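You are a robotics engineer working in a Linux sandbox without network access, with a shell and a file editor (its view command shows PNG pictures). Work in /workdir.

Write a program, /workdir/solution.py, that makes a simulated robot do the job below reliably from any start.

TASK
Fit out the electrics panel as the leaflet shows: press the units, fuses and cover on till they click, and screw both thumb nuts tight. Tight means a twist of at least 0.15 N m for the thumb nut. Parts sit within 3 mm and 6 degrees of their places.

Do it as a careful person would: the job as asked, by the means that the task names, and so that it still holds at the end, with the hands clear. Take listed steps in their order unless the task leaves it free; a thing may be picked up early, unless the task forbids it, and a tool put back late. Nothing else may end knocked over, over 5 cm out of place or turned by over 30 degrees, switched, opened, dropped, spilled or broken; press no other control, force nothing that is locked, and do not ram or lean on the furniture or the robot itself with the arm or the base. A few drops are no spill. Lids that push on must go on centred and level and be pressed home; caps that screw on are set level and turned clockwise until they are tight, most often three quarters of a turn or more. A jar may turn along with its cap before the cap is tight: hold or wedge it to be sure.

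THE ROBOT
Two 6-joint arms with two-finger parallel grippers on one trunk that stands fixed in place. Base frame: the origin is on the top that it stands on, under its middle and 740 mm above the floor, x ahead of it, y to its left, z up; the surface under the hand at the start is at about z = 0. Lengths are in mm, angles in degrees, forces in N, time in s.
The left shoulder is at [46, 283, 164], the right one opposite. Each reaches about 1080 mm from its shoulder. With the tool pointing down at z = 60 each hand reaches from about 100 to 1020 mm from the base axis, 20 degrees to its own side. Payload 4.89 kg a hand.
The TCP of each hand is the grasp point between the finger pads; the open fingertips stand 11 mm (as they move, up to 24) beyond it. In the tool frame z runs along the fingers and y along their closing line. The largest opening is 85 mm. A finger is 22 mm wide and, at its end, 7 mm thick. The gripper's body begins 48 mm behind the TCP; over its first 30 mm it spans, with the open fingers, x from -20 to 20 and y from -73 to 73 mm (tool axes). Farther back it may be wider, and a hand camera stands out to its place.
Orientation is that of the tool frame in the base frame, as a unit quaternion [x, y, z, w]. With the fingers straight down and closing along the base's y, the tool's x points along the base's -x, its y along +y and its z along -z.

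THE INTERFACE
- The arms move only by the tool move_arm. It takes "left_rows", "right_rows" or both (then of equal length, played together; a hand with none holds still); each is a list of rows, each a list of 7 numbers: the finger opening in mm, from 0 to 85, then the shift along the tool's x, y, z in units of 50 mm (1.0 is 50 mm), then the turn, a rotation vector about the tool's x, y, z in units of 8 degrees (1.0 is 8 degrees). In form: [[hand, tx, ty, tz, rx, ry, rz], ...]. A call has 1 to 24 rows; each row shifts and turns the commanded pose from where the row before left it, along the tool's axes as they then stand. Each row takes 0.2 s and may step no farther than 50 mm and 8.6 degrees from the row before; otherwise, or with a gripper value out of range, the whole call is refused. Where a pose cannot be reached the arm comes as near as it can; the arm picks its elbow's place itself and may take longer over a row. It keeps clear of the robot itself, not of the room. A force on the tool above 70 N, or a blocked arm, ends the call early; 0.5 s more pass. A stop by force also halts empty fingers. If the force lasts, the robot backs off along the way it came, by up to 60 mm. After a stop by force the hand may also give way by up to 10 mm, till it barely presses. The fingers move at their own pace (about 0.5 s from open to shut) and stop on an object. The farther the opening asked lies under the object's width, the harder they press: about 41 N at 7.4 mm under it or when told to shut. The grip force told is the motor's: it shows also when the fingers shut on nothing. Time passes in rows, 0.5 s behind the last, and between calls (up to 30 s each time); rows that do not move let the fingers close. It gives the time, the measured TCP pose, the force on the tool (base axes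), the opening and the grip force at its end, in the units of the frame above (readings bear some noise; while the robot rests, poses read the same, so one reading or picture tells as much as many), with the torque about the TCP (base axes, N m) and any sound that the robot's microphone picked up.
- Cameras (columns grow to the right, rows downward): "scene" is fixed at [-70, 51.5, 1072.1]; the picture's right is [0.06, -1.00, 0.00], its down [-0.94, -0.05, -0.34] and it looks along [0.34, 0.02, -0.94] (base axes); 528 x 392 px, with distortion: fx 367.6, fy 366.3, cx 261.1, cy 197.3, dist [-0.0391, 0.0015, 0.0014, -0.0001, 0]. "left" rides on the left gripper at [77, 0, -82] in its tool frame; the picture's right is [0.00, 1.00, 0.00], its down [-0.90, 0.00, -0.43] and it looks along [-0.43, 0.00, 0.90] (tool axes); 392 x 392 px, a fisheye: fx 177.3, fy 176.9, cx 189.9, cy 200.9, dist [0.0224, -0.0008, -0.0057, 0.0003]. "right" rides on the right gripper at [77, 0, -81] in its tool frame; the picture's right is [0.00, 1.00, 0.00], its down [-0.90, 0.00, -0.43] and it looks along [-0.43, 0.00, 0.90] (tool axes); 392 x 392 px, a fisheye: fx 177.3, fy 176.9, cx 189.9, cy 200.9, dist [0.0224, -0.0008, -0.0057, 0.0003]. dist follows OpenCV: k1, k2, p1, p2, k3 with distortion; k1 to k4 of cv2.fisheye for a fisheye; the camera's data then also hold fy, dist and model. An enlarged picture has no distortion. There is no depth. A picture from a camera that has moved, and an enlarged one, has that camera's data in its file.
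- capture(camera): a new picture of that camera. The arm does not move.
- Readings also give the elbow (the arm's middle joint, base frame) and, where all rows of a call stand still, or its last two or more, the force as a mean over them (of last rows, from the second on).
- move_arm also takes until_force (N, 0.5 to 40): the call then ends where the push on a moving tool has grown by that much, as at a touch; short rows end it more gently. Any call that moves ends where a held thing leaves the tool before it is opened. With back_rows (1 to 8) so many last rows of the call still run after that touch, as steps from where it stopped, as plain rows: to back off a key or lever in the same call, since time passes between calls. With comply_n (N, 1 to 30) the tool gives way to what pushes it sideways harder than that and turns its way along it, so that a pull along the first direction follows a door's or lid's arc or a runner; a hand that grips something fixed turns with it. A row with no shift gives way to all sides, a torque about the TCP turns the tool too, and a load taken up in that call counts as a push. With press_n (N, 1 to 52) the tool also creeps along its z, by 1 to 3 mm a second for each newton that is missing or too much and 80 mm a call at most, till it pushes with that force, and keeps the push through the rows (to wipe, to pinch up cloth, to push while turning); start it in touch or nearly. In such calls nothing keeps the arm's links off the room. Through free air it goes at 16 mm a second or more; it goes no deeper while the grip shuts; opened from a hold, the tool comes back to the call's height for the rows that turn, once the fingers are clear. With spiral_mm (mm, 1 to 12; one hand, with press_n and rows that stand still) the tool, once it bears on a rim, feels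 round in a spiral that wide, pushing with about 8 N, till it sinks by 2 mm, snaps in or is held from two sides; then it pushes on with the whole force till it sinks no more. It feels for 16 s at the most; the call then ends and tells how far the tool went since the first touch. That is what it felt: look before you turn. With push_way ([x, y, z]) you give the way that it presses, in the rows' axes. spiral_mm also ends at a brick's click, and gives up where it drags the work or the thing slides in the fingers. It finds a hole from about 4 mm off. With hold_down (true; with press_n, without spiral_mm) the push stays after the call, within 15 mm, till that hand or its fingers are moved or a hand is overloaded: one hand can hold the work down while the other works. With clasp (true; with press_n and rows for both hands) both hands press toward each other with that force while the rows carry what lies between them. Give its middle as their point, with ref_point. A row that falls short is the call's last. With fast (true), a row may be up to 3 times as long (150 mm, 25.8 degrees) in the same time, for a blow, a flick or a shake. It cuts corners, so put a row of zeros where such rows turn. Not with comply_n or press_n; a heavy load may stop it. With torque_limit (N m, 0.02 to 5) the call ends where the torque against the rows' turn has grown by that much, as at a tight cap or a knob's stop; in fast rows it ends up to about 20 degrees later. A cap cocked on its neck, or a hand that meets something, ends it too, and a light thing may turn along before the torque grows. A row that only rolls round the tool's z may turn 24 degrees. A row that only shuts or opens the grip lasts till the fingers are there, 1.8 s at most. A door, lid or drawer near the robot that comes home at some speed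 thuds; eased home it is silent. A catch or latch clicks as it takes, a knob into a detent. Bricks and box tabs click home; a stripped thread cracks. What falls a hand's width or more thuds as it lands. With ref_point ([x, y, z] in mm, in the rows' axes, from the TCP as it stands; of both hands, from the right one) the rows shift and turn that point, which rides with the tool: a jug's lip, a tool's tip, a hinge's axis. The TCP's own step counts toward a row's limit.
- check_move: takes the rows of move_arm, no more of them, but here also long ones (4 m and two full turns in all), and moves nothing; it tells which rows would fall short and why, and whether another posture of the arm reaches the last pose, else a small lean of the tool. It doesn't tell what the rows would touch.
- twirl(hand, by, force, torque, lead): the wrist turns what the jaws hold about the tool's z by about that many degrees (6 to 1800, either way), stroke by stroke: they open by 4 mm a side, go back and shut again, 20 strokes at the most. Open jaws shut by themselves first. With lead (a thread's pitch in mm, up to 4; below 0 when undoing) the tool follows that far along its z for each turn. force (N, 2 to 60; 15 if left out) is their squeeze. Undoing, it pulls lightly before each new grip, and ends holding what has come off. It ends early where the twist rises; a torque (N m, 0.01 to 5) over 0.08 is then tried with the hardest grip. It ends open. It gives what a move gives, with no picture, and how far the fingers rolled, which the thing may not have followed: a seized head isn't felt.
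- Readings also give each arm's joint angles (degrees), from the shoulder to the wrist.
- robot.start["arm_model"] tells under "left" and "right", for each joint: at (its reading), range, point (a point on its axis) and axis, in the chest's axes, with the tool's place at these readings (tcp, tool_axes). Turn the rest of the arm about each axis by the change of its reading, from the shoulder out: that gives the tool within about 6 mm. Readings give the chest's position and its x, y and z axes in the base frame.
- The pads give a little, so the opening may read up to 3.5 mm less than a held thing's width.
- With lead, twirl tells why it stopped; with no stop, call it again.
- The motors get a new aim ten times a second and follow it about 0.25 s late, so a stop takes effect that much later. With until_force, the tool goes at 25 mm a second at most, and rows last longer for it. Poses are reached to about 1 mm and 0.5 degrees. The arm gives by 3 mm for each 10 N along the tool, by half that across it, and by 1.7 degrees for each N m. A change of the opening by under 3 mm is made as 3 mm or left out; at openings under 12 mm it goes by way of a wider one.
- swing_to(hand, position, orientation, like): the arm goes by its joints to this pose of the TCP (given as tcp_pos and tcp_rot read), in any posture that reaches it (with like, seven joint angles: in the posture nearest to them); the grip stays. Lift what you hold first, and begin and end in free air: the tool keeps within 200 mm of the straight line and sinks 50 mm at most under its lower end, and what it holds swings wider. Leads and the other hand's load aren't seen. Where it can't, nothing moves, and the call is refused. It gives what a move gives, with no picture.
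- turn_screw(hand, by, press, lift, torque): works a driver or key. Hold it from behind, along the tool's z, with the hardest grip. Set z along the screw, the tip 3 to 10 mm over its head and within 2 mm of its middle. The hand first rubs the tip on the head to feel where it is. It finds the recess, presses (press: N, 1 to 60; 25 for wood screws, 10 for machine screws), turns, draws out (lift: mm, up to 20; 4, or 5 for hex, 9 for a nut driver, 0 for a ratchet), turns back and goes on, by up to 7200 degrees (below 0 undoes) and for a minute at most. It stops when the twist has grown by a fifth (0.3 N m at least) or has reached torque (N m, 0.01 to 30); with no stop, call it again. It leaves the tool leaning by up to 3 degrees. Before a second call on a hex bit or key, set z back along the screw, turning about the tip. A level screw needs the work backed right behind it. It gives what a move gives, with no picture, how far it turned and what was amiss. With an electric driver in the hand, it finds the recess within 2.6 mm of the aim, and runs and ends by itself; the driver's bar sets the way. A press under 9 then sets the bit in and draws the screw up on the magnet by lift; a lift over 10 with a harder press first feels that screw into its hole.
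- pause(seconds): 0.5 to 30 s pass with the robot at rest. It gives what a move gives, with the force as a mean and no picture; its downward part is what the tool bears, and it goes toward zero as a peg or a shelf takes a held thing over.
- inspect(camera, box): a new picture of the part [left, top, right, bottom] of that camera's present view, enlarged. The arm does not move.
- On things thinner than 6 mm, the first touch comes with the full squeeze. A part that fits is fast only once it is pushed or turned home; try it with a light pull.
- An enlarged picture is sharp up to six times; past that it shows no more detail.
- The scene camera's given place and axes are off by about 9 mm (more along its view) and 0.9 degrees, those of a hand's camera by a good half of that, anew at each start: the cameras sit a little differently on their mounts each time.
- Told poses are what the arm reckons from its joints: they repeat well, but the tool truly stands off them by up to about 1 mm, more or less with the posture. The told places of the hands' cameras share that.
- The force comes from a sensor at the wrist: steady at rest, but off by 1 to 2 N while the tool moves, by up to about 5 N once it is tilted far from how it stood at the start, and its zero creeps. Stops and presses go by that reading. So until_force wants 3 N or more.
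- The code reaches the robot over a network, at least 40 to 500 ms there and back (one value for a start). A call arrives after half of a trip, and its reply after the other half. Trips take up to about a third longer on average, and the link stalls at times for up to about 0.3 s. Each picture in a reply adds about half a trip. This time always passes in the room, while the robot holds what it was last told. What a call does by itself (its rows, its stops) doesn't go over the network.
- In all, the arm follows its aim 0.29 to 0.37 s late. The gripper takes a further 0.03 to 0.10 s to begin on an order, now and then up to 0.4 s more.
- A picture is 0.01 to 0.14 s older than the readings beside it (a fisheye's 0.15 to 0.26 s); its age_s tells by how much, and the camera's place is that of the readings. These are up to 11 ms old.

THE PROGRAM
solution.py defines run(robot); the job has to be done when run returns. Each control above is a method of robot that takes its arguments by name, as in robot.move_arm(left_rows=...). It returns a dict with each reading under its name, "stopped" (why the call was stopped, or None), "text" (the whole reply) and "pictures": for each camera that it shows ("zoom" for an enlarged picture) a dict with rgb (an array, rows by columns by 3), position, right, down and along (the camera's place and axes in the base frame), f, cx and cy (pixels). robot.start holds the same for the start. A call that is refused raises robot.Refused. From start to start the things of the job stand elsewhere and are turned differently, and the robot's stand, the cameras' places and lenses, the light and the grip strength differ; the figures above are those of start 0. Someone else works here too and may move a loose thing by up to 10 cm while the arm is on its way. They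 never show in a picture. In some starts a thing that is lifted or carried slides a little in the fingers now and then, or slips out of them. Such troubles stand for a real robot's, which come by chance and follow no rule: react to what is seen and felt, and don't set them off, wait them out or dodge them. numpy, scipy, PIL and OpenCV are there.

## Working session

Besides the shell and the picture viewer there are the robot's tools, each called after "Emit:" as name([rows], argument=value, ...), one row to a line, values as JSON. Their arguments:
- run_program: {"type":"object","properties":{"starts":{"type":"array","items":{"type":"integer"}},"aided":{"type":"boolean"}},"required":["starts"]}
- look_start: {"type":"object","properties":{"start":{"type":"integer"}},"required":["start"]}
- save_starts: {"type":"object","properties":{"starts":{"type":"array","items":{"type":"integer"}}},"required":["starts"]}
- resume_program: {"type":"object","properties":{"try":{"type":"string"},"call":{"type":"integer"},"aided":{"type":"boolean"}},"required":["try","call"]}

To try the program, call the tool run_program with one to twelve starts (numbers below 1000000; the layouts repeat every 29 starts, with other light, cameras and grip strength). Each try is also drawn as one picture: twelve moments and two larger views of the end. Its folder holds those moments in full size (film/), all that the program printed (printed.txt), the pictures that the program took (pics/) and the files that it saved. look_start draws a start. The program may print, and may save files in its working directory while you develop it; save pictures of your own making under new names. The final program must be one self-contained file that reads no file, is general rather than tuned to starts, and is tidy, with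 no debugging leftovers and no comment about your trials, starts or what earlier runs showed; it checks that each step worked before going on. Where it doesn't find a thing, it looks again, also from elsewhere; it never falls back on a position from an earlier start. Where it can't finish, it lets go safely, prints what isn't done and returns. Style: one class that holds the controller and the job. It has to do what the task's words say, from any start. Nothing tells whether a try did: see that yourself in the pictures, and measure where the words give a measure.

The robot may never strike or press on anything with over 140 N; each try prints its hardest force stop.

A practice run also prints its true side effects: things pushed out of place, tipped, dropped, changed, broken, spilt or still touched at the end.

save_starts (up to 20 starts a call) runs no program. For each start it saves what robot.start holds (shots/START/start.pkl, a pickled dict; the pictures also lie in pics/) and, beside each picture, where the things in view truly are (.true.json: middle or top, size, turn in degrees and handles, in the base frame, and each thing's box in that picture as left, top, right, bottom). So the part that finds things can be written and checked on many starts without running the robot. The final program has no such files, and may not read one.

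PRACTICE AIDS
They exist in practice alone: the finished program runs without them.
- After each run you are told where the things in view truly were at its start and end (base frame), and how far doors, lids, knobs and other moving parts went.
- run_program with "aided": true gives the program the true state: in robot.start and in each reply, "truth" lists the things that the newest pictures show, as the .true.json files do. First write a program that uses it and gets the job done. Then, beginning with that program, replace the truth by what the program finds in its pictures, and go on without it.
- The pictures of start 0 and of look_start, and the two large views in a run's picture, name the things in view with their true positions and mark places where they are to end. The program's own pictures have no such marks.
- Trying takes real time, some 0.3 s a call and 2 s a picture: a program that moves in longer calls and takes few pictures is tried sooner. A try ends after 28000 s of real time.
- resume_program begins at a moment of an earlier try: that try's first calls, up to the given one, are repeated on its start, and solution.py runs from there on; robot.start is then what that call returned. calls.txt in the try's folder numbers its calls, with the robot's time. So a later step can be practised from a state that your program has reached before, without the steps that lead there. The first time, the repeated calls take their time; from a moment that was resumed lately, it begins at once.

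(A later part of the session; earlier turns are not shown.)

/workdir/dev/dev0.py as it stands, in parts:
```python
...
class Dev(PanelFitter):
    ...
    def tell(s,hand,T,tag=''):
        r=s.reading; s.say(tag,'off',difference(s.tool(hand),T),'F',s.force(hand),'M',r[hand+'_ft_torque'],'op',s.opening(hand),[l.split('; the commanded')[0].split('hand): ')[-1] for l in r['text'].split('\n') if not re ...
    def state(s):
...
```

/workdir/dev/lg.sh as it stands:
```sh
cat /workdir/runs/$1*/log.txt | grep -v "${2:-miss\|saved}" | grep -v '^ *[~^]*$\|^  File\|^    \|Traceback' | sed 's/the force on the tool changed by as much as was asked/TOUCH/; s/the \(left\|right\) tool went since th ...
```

View /workdir/dev/a.png

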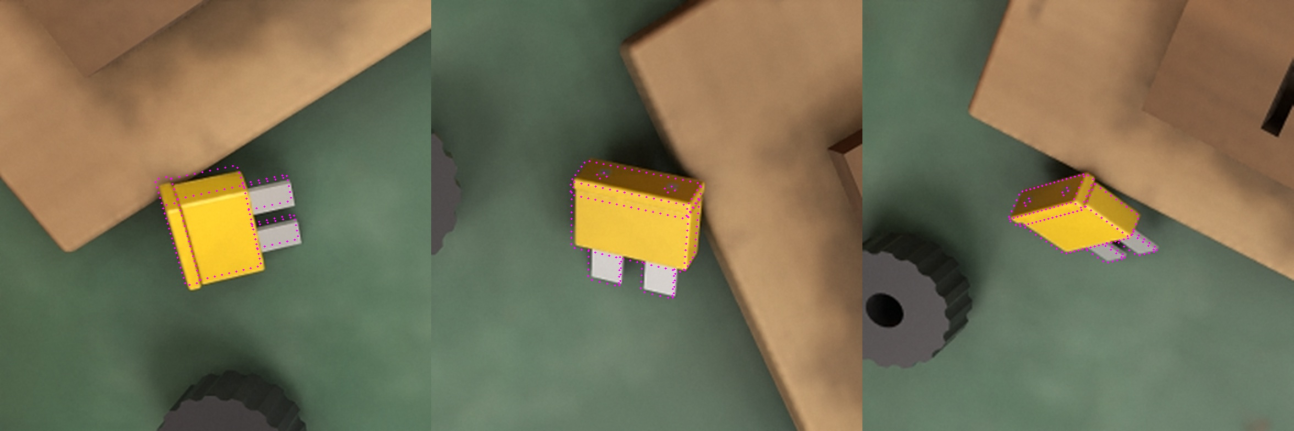

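```bash
cd /workdir/dev; bash lg.sh 022_start5 'miss\|saved\|pads\|^.*held\|close_on\|panel b\|pre \|taker' 150 | sed -n '/----- regul/,/----- flash/p;/----- blue/,$p' | head -50;  bash lg.sh 022_start8 'miss\|saved\|pads\|close_on\|panel b\|pre \|taker' 190 | sed -n '/----- flasher/,$p' 
```

```text
[119 211s] ----- regulator
[129 229s] exam regulator right q0.94 [521. -256. 18.] err [0. -0.6 -0.1] tilt 57.5/58 v9
[133 243s] plan right False -1.99 46 [15.5 -0. 6.1] [-0.2 -0.1 -1. ]
[154 278s] exam regulator right q0.97 [271. -156. 25.] err [0.6 -1.2 0.5] tilt 89.9/90 v12
[157 286s] plan right False -1.45 46 [-17.1 0. 1.1] [-0. 0. -1.]
[181 320s] TROUBLE RuntimeError('there is no clear way for the left hand') | advance insert bring go 
[192 340s] felt off [-0.2 -0.3 6.5 0.1 0. 0.1] F [-0.9 -1.3 -0.5] M [0.0, -0.04, -0.02] op 26.0 ['TOUCH']
[195 351s] ----- flasher
[349 631s] ----- blue fuse
[358 650s] exam blue fuse right q1.04 [125. 273. 4.] err [1. -0.1 0.7] tilt 87.5/87 v45
[361 658s] plan right False -3.6 19 [0. -22.2 -8.3] [0. 0. -1.]
[371 668s] TROUBLE RuntimeError('there is no clear way for the left hand') | advance hand_over park go 
[371 668s] TROUBLE RuntimeError('there is no clear way for the left hand') | advance hand_over park go 
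[384 703s] exam blue fuse right q1.09 [242. -212. 17.] err [-0. -0.2 1.6] tilt 87.1/87 v48
[389 719s] plan left False -4.54 19 [0. -21.4 -8.3] [-0. -0.1 -1. ]
[156 320s] ----- flasher
[166 345s] exam flasher right q0.96 [390. -316. 26.] err [0.9 0.4 -1.3] tilt 90.3/90 v14
[169 353s] plan right False -2.13 30 [18.3 4.9 -0.2] [0. -0. -1.]
[178 365s] held flasher right b0.81 [-0.4 0.1 -0.9] [-0. -0.5 0.5] err [0.2 -0.2 -1.1] tilt 91.0/91 v16
[181 374s] held flasher right b0.83 [0.3 -0.1 -0.2] [-0. 0.3 0.1] err [1.3 0.4 0.8] tilt 35.0/35 v17
[194 398s] held flasher left b0.82 [-0.7 0.2 -0.4] [-0.1 -0.2 0. ] err [0.9 1.6 -0.1] tilt 35.2/35 v19
[194 398s] TROUBLE RuntimeError('there is no clear way for the right hand') | advance insert bring make_room park go 
[194 398s] TROUBLE RuntimeError('there is no clear way for the right hand') | advance insert bring make_room park go 
[208 438s] exam flasher left q1.15 [137. 45. 22.] err [1.2 -0.6 0.1] tilt 0.1/0 v20
[211 451s] plan left True -0.65 30 [0. 0. 13.] [0. 0. -1.]
[220 464s] held flasher left b0.87 [-0. 0.1 0. ] [0.3 -0.3 -0. ] err [1.5 -0.2 0.7] tilt 0.4/1 v22
[227 484s] held flasher left b0.83 [-0. -0. -0.1] [0.1 -0.1 0. ] err [0.9 0.8 0.7] tilt 0.2/0 v23
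[232 491s] felt off [0.3 -0.3 9.3 0.1 0.1 -0.1] F [-1. 1.2 0.2] M [-0.17, -0.13, -0.01] op 30.0 ['TOUCH']
[233 498s] pressed off [9.9 -1.7 9.4 0. 0.2 0.5] F [-0.6 1.1 7.5] M [0.0, -0.14, -0.02] op 30.0 ['went: [9.7, -1.5, 0.1]']
[235 501s] pulled off [9.1 -2.1 13.9 -0.1 0.2 0.5] F [-0.5 0.1 -0.7] M [-0.02, -0.07, 0.0] op 30.0 []
[236 503s] TROUBLE RuntimeError('it did not go in') | advance insert 
[240 508s] held flasher left b0.83 [-0.1 -0. -0.2] [-0.1 1.9 0. ] err [1.2 0.5 0.7] tilt 1.8/2 v25
[246 516s] felt off [0.1 -0.2 9.3 -0.2 -0. 0.1] F [-1.6 0. 0.3] M [-0.03, -0.23, -0.01] op 30.0 ['TOUCH']
[247 534s] pressed off [7.8 4.5 9.4 0. 0.5 1.5] F [-0.1 0.6 7.5] M [0.01, -0.01, 0.0] op 29.6 ['went: [7.6, 4.7, 0.1]']
[249 537s] pulled off [8.8 4.5 13.9 -0. 0.2 1.5] F [-0.4 0.7 -1.1] M [-0.11, -0.06, 0.0] op 29.6 []
[250 539s] TROUBLE RuntimeError('it did not go in') | advance insert 
[264 577s] exam flasher left q1.08 [145. 20. 22.] err [0.7 0. -0.3] tilt 0.1/0 v27
[267 589s] plan left True -0.66 30 [0. 0. 13.] [0. -0. -1.]
[276 602s] held flasher left b0.88 [-0.1 -0.1 -0.5] [-0.2 0.1 -0. ] err [-0.2 -0.1 1.2] tilt 0.2/0 v29
[280 608s] held flasher left b0.77 [0.1 0. -0.1] [-0.1 -0.1 0. ] err [-0.3 0.5 0.9] tilt 0.1/0 v30
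[285 615s] felt off [0. -0.1 9.6 -0.1 -0.2 -0. ] F [-1.3 0.8 -0.2] M [-0.13, -0.19, 0.0] op 30.0 ['TOUCH']
[286 633s] pressed off [0.8 5.6 9.6 -0.2 0.1 0.5] F [-1.1 0.6 7.3] M [-0.2, -0.21, -0.02] op 30.0 ['went: [0.7, 5.8, 0.2]']
[288 636s] pulled off [1.1 6.9 14.2 -0.2 0.1 -0. ] F [-0.9 0.1 -1. ] M [-0.02, -0.11, 0.0] op 30.0 []
[289 638s] TROUBLE RuntimeError('it did not go in') | advance insert 
[293 643s] held flasher left b0.77 [0.1 0.1 0.1] [0.1 -0.1 0. ] err [-0.3 0.1 1.1] tilt 0.4/0 v32
[297 648s] felt off [-0.6 -0.3 9.3 -0. -0.3 -0.5] F [-1.3 1.6 0.6] M [-0.26, -0.18, 0.0] op 30.0 ['TOUCH']
[298 656s] pressed off [-0.5 -3.3 9.3 0.2 -0.1 -0.7] F [-2.1 1.3 8.6] M [-0.09, -0.17, -0.01] op 30.0 ['went: [-0.1, -3.4, 0.0]', 'SANK']
[300 660s] pulled off [-0.7 -3.2 16.2 0.2 -0.1 -0.7] F [-0.6 0. -0.8] M [-0.02, -0.07, -0.01] op 30.0 []
[301 662s] TROUBLE RuntimeError('it did not go in') | advance insert 
[314 694s] exam flasher left q1.08 [136. 30. 22.] err [0.5 0.1 -0.3] tilt 0.1/0 v34
[317 708s] plan left True -0.59 30 [0. 0. 13.] [0. -0. -1.]
[326 720s] held flasher left b0.86 [0.2 -0. -0.5] [-0.4 0.3 0. ] err [0.2 -0. 0.2] tilt 0.7/1 v36
[331 728s] held flasher left b0.79 [0. -0.1 0.1] [-0.1 -0. -0. ] err [-0.5 0.4 0.6] tilt 0.4/0 v37
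[335 734s] felt off [0.2 -0.2 7.2 -0.1 -0.1 0.2] F [-1.4 0.8 -0.8] M [-0.12, -0.21, -0.01] op 29.6 ['TOUCH']
[336 741s] pressed off [0.6 -0.7 -0. 0.1 0.5 1.5] F [-0.9 0.2 8. ] M [-0.21, -0.15, 0.01] op 29.6 ['went: [0.5, -0.5, -1.1]', 'heard: snap', 'SANK']
[338 745s] ----- relay
[346 764s] exam relay right q0.60 [344. -270. 39.] err [1.3 -0.1 6.9] tilt 176.5/0 v39
[353 790s] plan left False -1.63 28 [-0. 0. -13.7] [-0. 0.1 -1. ]
[355 792s] TROUBLE RuntimeError('it is no longer where it was') | advance pick 
[363 813s] exam relay right q0.72 [344. -265. 35.] err [1.1 4.9 3. ] tilt 90.2/0 v41
[366 821s] plan right False -1.89 28 [0. 18.4 1.8] [-0. 0. -1.]
[375 833s] held relay right b0.55 [-0.1 0. -0.3] [-0. -0.1 -0. ] err [1.5 4.6 3.7] tilt 90.4/0 v43
[379 846s] held relay right b0.60 [-0.4 0.3 0.3] [0.1 0. 0.1] err [2.8 -5.2 -0.1] tilt 53.9/36 v44
[393 879s] held relay right b0.55 [0.3 -0.2 -0.2] [0.1 0.5 -0.1] err [2.7 -5.8 -1.1] tilt 45.9/54 v46
[400 895s] TROUBLE RuntimeError('there is no clear way for the left hand') | advance put_down make_room park go 
[400 895s] TROUBLE RuntimeError('there is no clear way for the left hand') | advance put_down make_room park go 
[400 895s] TROUBLE RuntimeError('there is no clear way for the left hand') | advance put_down make_room park go 
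[400 895s] TROUBLE RuntimeError('there is no clear way for the left hand') | advance put_down make_room park go 
```

```bash
cd /workdir/dev; bash lg.sh 022_start5 'miss\|saved\|pads\|panel b\|pre ' 130 | sed -n '/389 719s/,$p' | head -12; bash lg.sh 022_start5 'miss\|saved\|pads\|panel b\|pre ' 130 | tail -4;  bash lg.sh 022_start11 'miss\|saved\|pads\|panel b\|pre ' 190 | sed -n '/----- cover/,$p' | head -50; grep -c taker ../runs/022_start11/log.txt; grep -e '-----' ../runs/022_start11/log.txt | tr '\n' ' '
```

```text
[389 719s] plan left False -4.54 19 [0. -21.4 -8.3] [-0. -0.1 -1. ]
[393 724s] close_on off [-0.4 -0.1 -1.7 0.1 0.1 -0.2] F [-0.6 -0.1 0.9] M [-0.01, -0.07, 0.02] op 32.8 ['TOUCH']
[399 730s] held blue fuse left b0.72 [-0.3 0.1 0.2] [0. 0.4 -0.2] err [1.2 0.4 1.2] tilt 87.4/87 v50
[403 741s] held blue fuse left b0.72 [-0.3 -0.1 0.5] [-0. 0.4 0. ] err [1.2 1.2 -0.4] tilt 45.9/45 v51
[406 746s] taker blue fuse right b0.65 [-0.7 -0.4 -0.7] [0. 0. 0.] err [1. 0.7 -0.1] tilt 46.0/45 v52
[409 751s] close_on off [-0.2 0.8 -1.9 -0.3 -0.3 0.1] F [1.8 -0.6 0.5] M [0.01, 0.15, 0.12] op 17.6 []
[414 755s] held blue fuse right b0.58 [0.5 0.3 0.2] [-0. 0.7 0.1] err [0.6 -0.5 0.8] tilt 45.8/47 v53
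[418 768s] held blue fuse right b0.60 [-0.1 -0.1 0.2] [-0.1 0.8 0.1] err [1.6 -0.6 -0.3] tilt 52.4/51 v54
[421 774s] taker blue fuse left b0.74 [-0.1 0.5 0. ] [0.1 -0. -0. ] err [1.2 0.1 -0.8] tilt 52.4/51 v55
[424 779s] close_on off [0.3 -0.9 -2. -0.2 -0.2 0.1] F [-0.2 -0.7 1.4] M [0.22, 0.01, 0.1] op 17.6 []
[429 783s] held blue fuse left b0.79 [-0.3 0.3 -0.2] [0.1 -0.7 -0. ] err [1.3 0.3 -0.5] tilt 51.7/51 v56
[433 790s] held blue fuse left b0.70 [-0.2 0.1 0.3] [0.1 -0.8 -0.1] err [1.5 0.2 -0.6] tilt 61.6/62 v57
[780 1400s] held blue fuse left b0.77 [-0. -0. 0.] [0.1 0.1 0. ] err [0.5 0.5 0.5] tilt 59.4/60 v123
[783 1406s] taker blue fuse right b0.70 [-1.7 0.8 -1.3] [0. -0. 0.] err [0.4 -1.2 -0.2] tilt 59.5/60 v124
[786 1410s] close_on off [0.4 0.7 0. -0.1 0.3 -0.2] F [2.7 -1.9 0.2] M [0.11, 0.14, 0.25] op 16.8 []
[791 1415s] held blue fuse right b0.56 [0.8 -0. 0.6] [0. 0.1 -0. ] err [1. -1.3 -0.1] tilt 59.5/60 v125
[614 1094s] ----- cover
[623 1111s] exam cover left q1.14 [233. -310. 24.] err [0.2 0.3 -0.9] tilt 0.6/0 v84
[626 1118s] plan left True -0.24 35 [0. 0. 15.] [0. -0. -1.]
[628 1119s] TROUBLE RuntimeError('it is no longer where it was') | advance pick 
[635 1129s] exam cover left q-0.67 [222. -302. 65.] err [-81.4 -20.4 40.2] tilt 70.0/0 v86
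[635 1129s] exam cover left q0.14 [293. -266. 83.] err [-9.5 15.6 57.7] tilt 72.9/0 v87
[635 1129s] TROUBLE RuntimeError('it was not made out from close by') | advance pick examine 
[641 1141s] spot cover 1.22 [304.5 -280.6 24.8] err 2
[651 1165s] exam cover right q1.16 [304. -280. 25.] err [1.1 1.7 -0.4] tilt 0.2/0 v88
[657 1180s] plan left True -1.0 35 [0. 0. 26.4] [-0. -0. -1.]
[661 1184s] close_on off [0.1 -0.1 -0.4 -0. 0. -0.1] F [0.2 -0.1 0.1] M [0.01, 0.01, 0.02] op 49.1 ['stops so far: 1, the hardest at 70 N']
[666 1189s] held cover left b0.79 [-1.2 0. 0.2] [-0. -0.2 -0.2] err [-0.5 1.4 -0.3] tilt 0.1/0 v90
[670 1195s] held cover left b0.72 [-0. -0.1 0.2] [-0. -0.2 0. ] err [-0.6 1.2 -0.6] tilt 0.3/1 v91
[676 1201s] felt off [-0.2 0.5 7.9 -0.1 -0.3 -0.1] F [0.9 -0.7 0.3] M [0.09, 0.1, 0.01] op 34.8 ['stops so far: 1, the hardest at 70 N', 'TOUCH']
[677 1204s] pressed off [-0.4 -1.1 -0.8 0.2 0.3 0.3] F [-0. -0.1 8.7] M [0.17, 0.13, 0.04] op 34.8 ['went: [-0.3, -1.6, -8.3]', 'heard: snap', 'stops so far: 1, the hardest at 70 N', 'SANK']
[679 1206s] ----- battery
[689 1230s] exam battery left q1.04 [496. 267. 58.] err [0.4 0.5 -0.3] tilt 0.7/0 v93
[694 1244s] plan left True -0.24 46 [0. 0. 46.5] [-0. 0. -1.]
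[699 1250s] close_on off [0.2 -0.1 -0.2 0.2 -0.2 -0.1] F [0.6 -0.2 0. ] M [0.02, 0.07, 0.02] op 59.9 ['stops so far: 1, the hardest at 70 N']
[704 1255s] held battery left b0.70 [0.3 -0. 0.1] [0.3 0.8 -0.1] err [-0.1 -0.5 0.2] tilt 0.5/0 v95
[708 1263s] held battery left b0.69 [0. 0.1 0.4] [0. 0.2 -0.1] err [0.4 0. 0. ] tilt 0.1/0 v96
[714 1273s] felt off [0.2 0.1 0.5 0.1 0.1 0.2] F [0.5 -0.3 -5.8] M [0.05, 0.03, 0.03] op 45.9 ['stops so far: 1, the hardest at 70 N', 'TOUCH']
[718 1276s] sits battery left b0.70 [0. -0.6 -0.1] [-0. 0.6 -0.3] err [0.2 -0.4 -0.5] tilt 0.4/0 v98
[718 1276s] ----- clamp bar
[727 1293s] exam clamp bar left q1.12 [348. 217. 26.] err [0.4 0.4 0.4] tilt 179.6/0 v99
[730 1299s] plan left False -3.43 18 [0. 0. -25.] [-0. 0. -1.]
[734 1302s] close_on off [0.3 0.7 0.1 0. -0.1 0.3] F [0.8 -0.3 0.1] M [0.05, 0.09, 0.03] op 32.4 ['stops so far: 1, the hardest at 70 N']
[737 1305s] TROUBLE RuntimeError('the fingers did not shut on it') | advance pick close_on 
[744 1317s] exam clamp bar left q1.06 [363. 217. 26.] err [-0.3 0.3 0.1] tilt 0.5/0 v101
[748 1327s] plan left False -4.91 18 [0. 0. 19.6] [-0. 0. -1.]
[752 1330s] close_on off [0.3 1. 0. 0.4 0.1 0.1] F [0.7 -0.4 0.3] M [0.04, 0.08, 0.03] op 31.6 ['stops so far: 1, the hardest at 70 N']
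[757 1335s] held clamp bar left b0.75 [-0.2 -0.1 -0.4] [-0. -0.6 -0. ] err [-0.3 2.5 0.3] tilt 0.8/0 v103
[763 1353s] held clamp bar left b0.70 [-1. 0.1 0.7] [-0. 0. 0.] err [0.8 -0.2 0.9] tilt 62.6/63 v104
[767 1360s] taker clamp bar right b0.55 [-1. -0.2 -0.4] [-0.1 0.2 0. ] err [0.8 0.4 1.1] tilt 62.9/63 v105
[770 1364s] close_on off [-0.2 0.3 -0.5 -0.1 -0.2 -0.1] F [-2.5 1.8 -0.2] M [-0.23, -0.31, -0.2] op 30.0 ['stops so far: 1, the hardest at 70 N']
[775 1369s] held clamp bar right b0.62 [0.6 0.1 -0.1] [-0.1 0.1 0. ] err [-0. -0.2 0.1] tilt 63.0/63 v106
[779 1380s] held clamp bar right b0.56 [-0.1 -0.1 0.1] [0. 0.1 0. ] err [0.7 -0.7 -0.1] tilt 142.8/143 v107
[782 1386s] taker clamp bar left b0.79 [-0.3 0. -0.9] [0.2 -0.1 -0. ] err [0.4 0.5 0. ] tilt 142.6/143 v108
[786 1392s] close_on off [0. -0.1 -0. 0.2 0. 0.1] F [1.9 1.4 0.3] M [-0.16, 0.08, -0.41] op 29.2 ['stops so far: 1, the hardest at 70 N']
[791 1397s] held clamp bar left b0.76 [-0.1 0.2 -0.6] [-0.2 -0. 0. ] err [0.5 1.7 0.3] tilt 142.4/143 v109
[796 1412s] held clamp bar left b0.71 [-0.5 -0.2 0.7] [0.1 0.2 -0.1] err [0.1 0.3 -0.2] tilt 62.4/62 v110
[800 1423s] taker clamp bar right b0.66 [0.9 -1.3 1.1] [-0. -0.3 -0. ] err [0.8 1. 1. ] tilt 62.3/62 v111
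[803 1428s] close_on off [0.3 1.1 -0.6 -0. 0.1 -0.2] F [-7.9 4. 0.5] M [0.05, 0.32, -1.14] op 29.2 ['stops so far: 1, the hardest at 70 N']
[808 1432s] held clamp bar right b0.66 [-1. -0.2 0.1] [0.1 1.1 -0. ] err [0.6 0.6 0.4] tilt 61.9/62 v112
[813 1446s] held clamp bar right b0.56 [-0.3 0.1 0. ] [-0.1 -0.1 -0. ] err [0.2 1.2 -0.1] tilt 81.3/81 v113
[816 1451s] taker clamp bar left b0.72 [-0.8 -0.1 0.4] [-0.1 -0.3 -0. ] err [-0.3 0.7 -0.1] tilt 81.5/81 v114
[819 1456s] close_on off [0.2 -1. 0.2 0. -0.1 0. ] F [1.6 0.1 -1.4] M [-0.26, 0.08, -0.25] op 29.2 ['stops so far: 1, the hardest at 70 N']
[824 1460s] held clamp bar left b0.57 [0.1 0.2 0.4] [-0.1 -0.2 0. ] err [-0. 1.2 1. ] tilt 81.8/82 v115
[829 1472s] held clamp bar left b0.78 [0. -0. -0.1] [-0. -0. -0.] err [0.6 1.1 0.3] tilt 15.5/16 v116
[832 1479s] taker clamp bar right b0.59 [-0.4 -0.4 0.6] [-0.2 -0. -0. ] err [0.1 1. -0.2] tilt 15.5/16 v117
31
[66 80s] ----- ignition unit [120 206s] ----- regulator [173 300s] ----- flasher [226 398s] ----- relay [276 500s] ----- red fuse [331 599s] ----- blue fuse [415 750s] ----- yellow fuse [470 841s] ----- green fuse [614 1094s] ----- cover [679 1206s] ----- battery [718 1276s] ----- clamp bar 
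```

```bash
cd /workdir/dev; for r in 022_start11 022_start2; do n=$(grep -n "stops so far" ../runs/$r/log.txt | head -1 | cut -d: -f1); sed -n "$((n-4)),$((n+1))p" ../runs/$r/log.txt | grep -v saved | sed 's/  */ /g' | cut -c1-330; done; sed -i "s/if not re.match(r'(left|right|chest)\[_ \]|clock',l)/if not re.match(r'(left|right|chest)[_ ]|clock|.*stops so far',l)/" dev0.py; grep -c "stops so far" dev0.py
python -c "
import cv2,numpy as np;R='/workdir/runs/022_start8/';im=np.vstack([cv2.imread(R+'v039_exam.jpg'),cv2.imread(R+'v020_exam.jpg')]);cv2.imwrite('a.png',cv2.resize(im,None,fx=.5,fy=.5,interpolation=cv2.INTER_AREA))"
```

```text
[219 386s] panel b0.83 [ 0.2 -0.8 0.3] [ 0.1 0. -0. ] v24
[220 387s] miss [-0.2 0.6 -0. ]
[221 388s] miss [ 0. -0.3 0.1]
[222 390s] felt off [ 0.1 0.2 8.8 -0.3 -0.3 0.1] F [ 0.5 -0.5 0.5] M [0.07, 0.07, 0.01] op 29.2 ['the force on the tool changed by as much as was asked']
[223 394s] pressed off [-0.7 0. -0.9 -0.1 -0.1 -2.6] F [ 0.2 0.6 11.8] M [-0.05, -0.01, 0.0] op 29.2 ['the left tool went since the first touch: [-0.8, -0.2, -9.5]', 'heard: snap', 'stops so far: 1, the hardest at 70 N', 'the force on the tool passed its limit at 70 N (the readings are from after the stop)']
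1sed: invalid option -- '4'
Usage: sed [OPTION]... {script-only-if-no-other-script} [input-file]...

  -n, --quiet, --silent
                 suppress automatic printing of pattern space
      --debug
                 annotate program execution
  -e script, --expression=script
                 add the script to the commands to be executed
  -f script-file, --file=script-file
                 add the contents of script-file to the commands to be executed
  --follow-symlinks
                 follow symlinks when processing in place
  -i[SUFFIX], --in-place[=SUFFIX]
                 edit files in place (makes backup if SUFFIX supplied)
  -l N, --line-length=N
                 specify the desired line-wrap length for the 'l' command
  --posix
                 disable all GNU extensions.
  -E, -r, --regexp-extended
                 use extended regular expressions in the script
                 (for portability use POSIX -E).
  -s, --separate
                 consider files as separate rather than as a single,
                 continuous long stream.
      --sandbox
                 operate in sandbox mode (disable e/r/w commands).
  -u, --unbuffered
                 load minimal amounts of data from the input files and flush
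                 the output buffers more often
  -z, --null-data
                 separate lines by NUL characters
      --help     display this help and exit
      --version  output version information and exit

If no -e, --expression, -f, or --file option is given, then the first
non-option argument is taken as the sed script to interpret.  All
remaining arguments are names of input files; if no input files are
specified, then the standard input is read.

GNU sed home page: <https://www.gnu.org/software/sed/>.
General help using GNU software: <https://www.gnu.org/gethelp/>.
```

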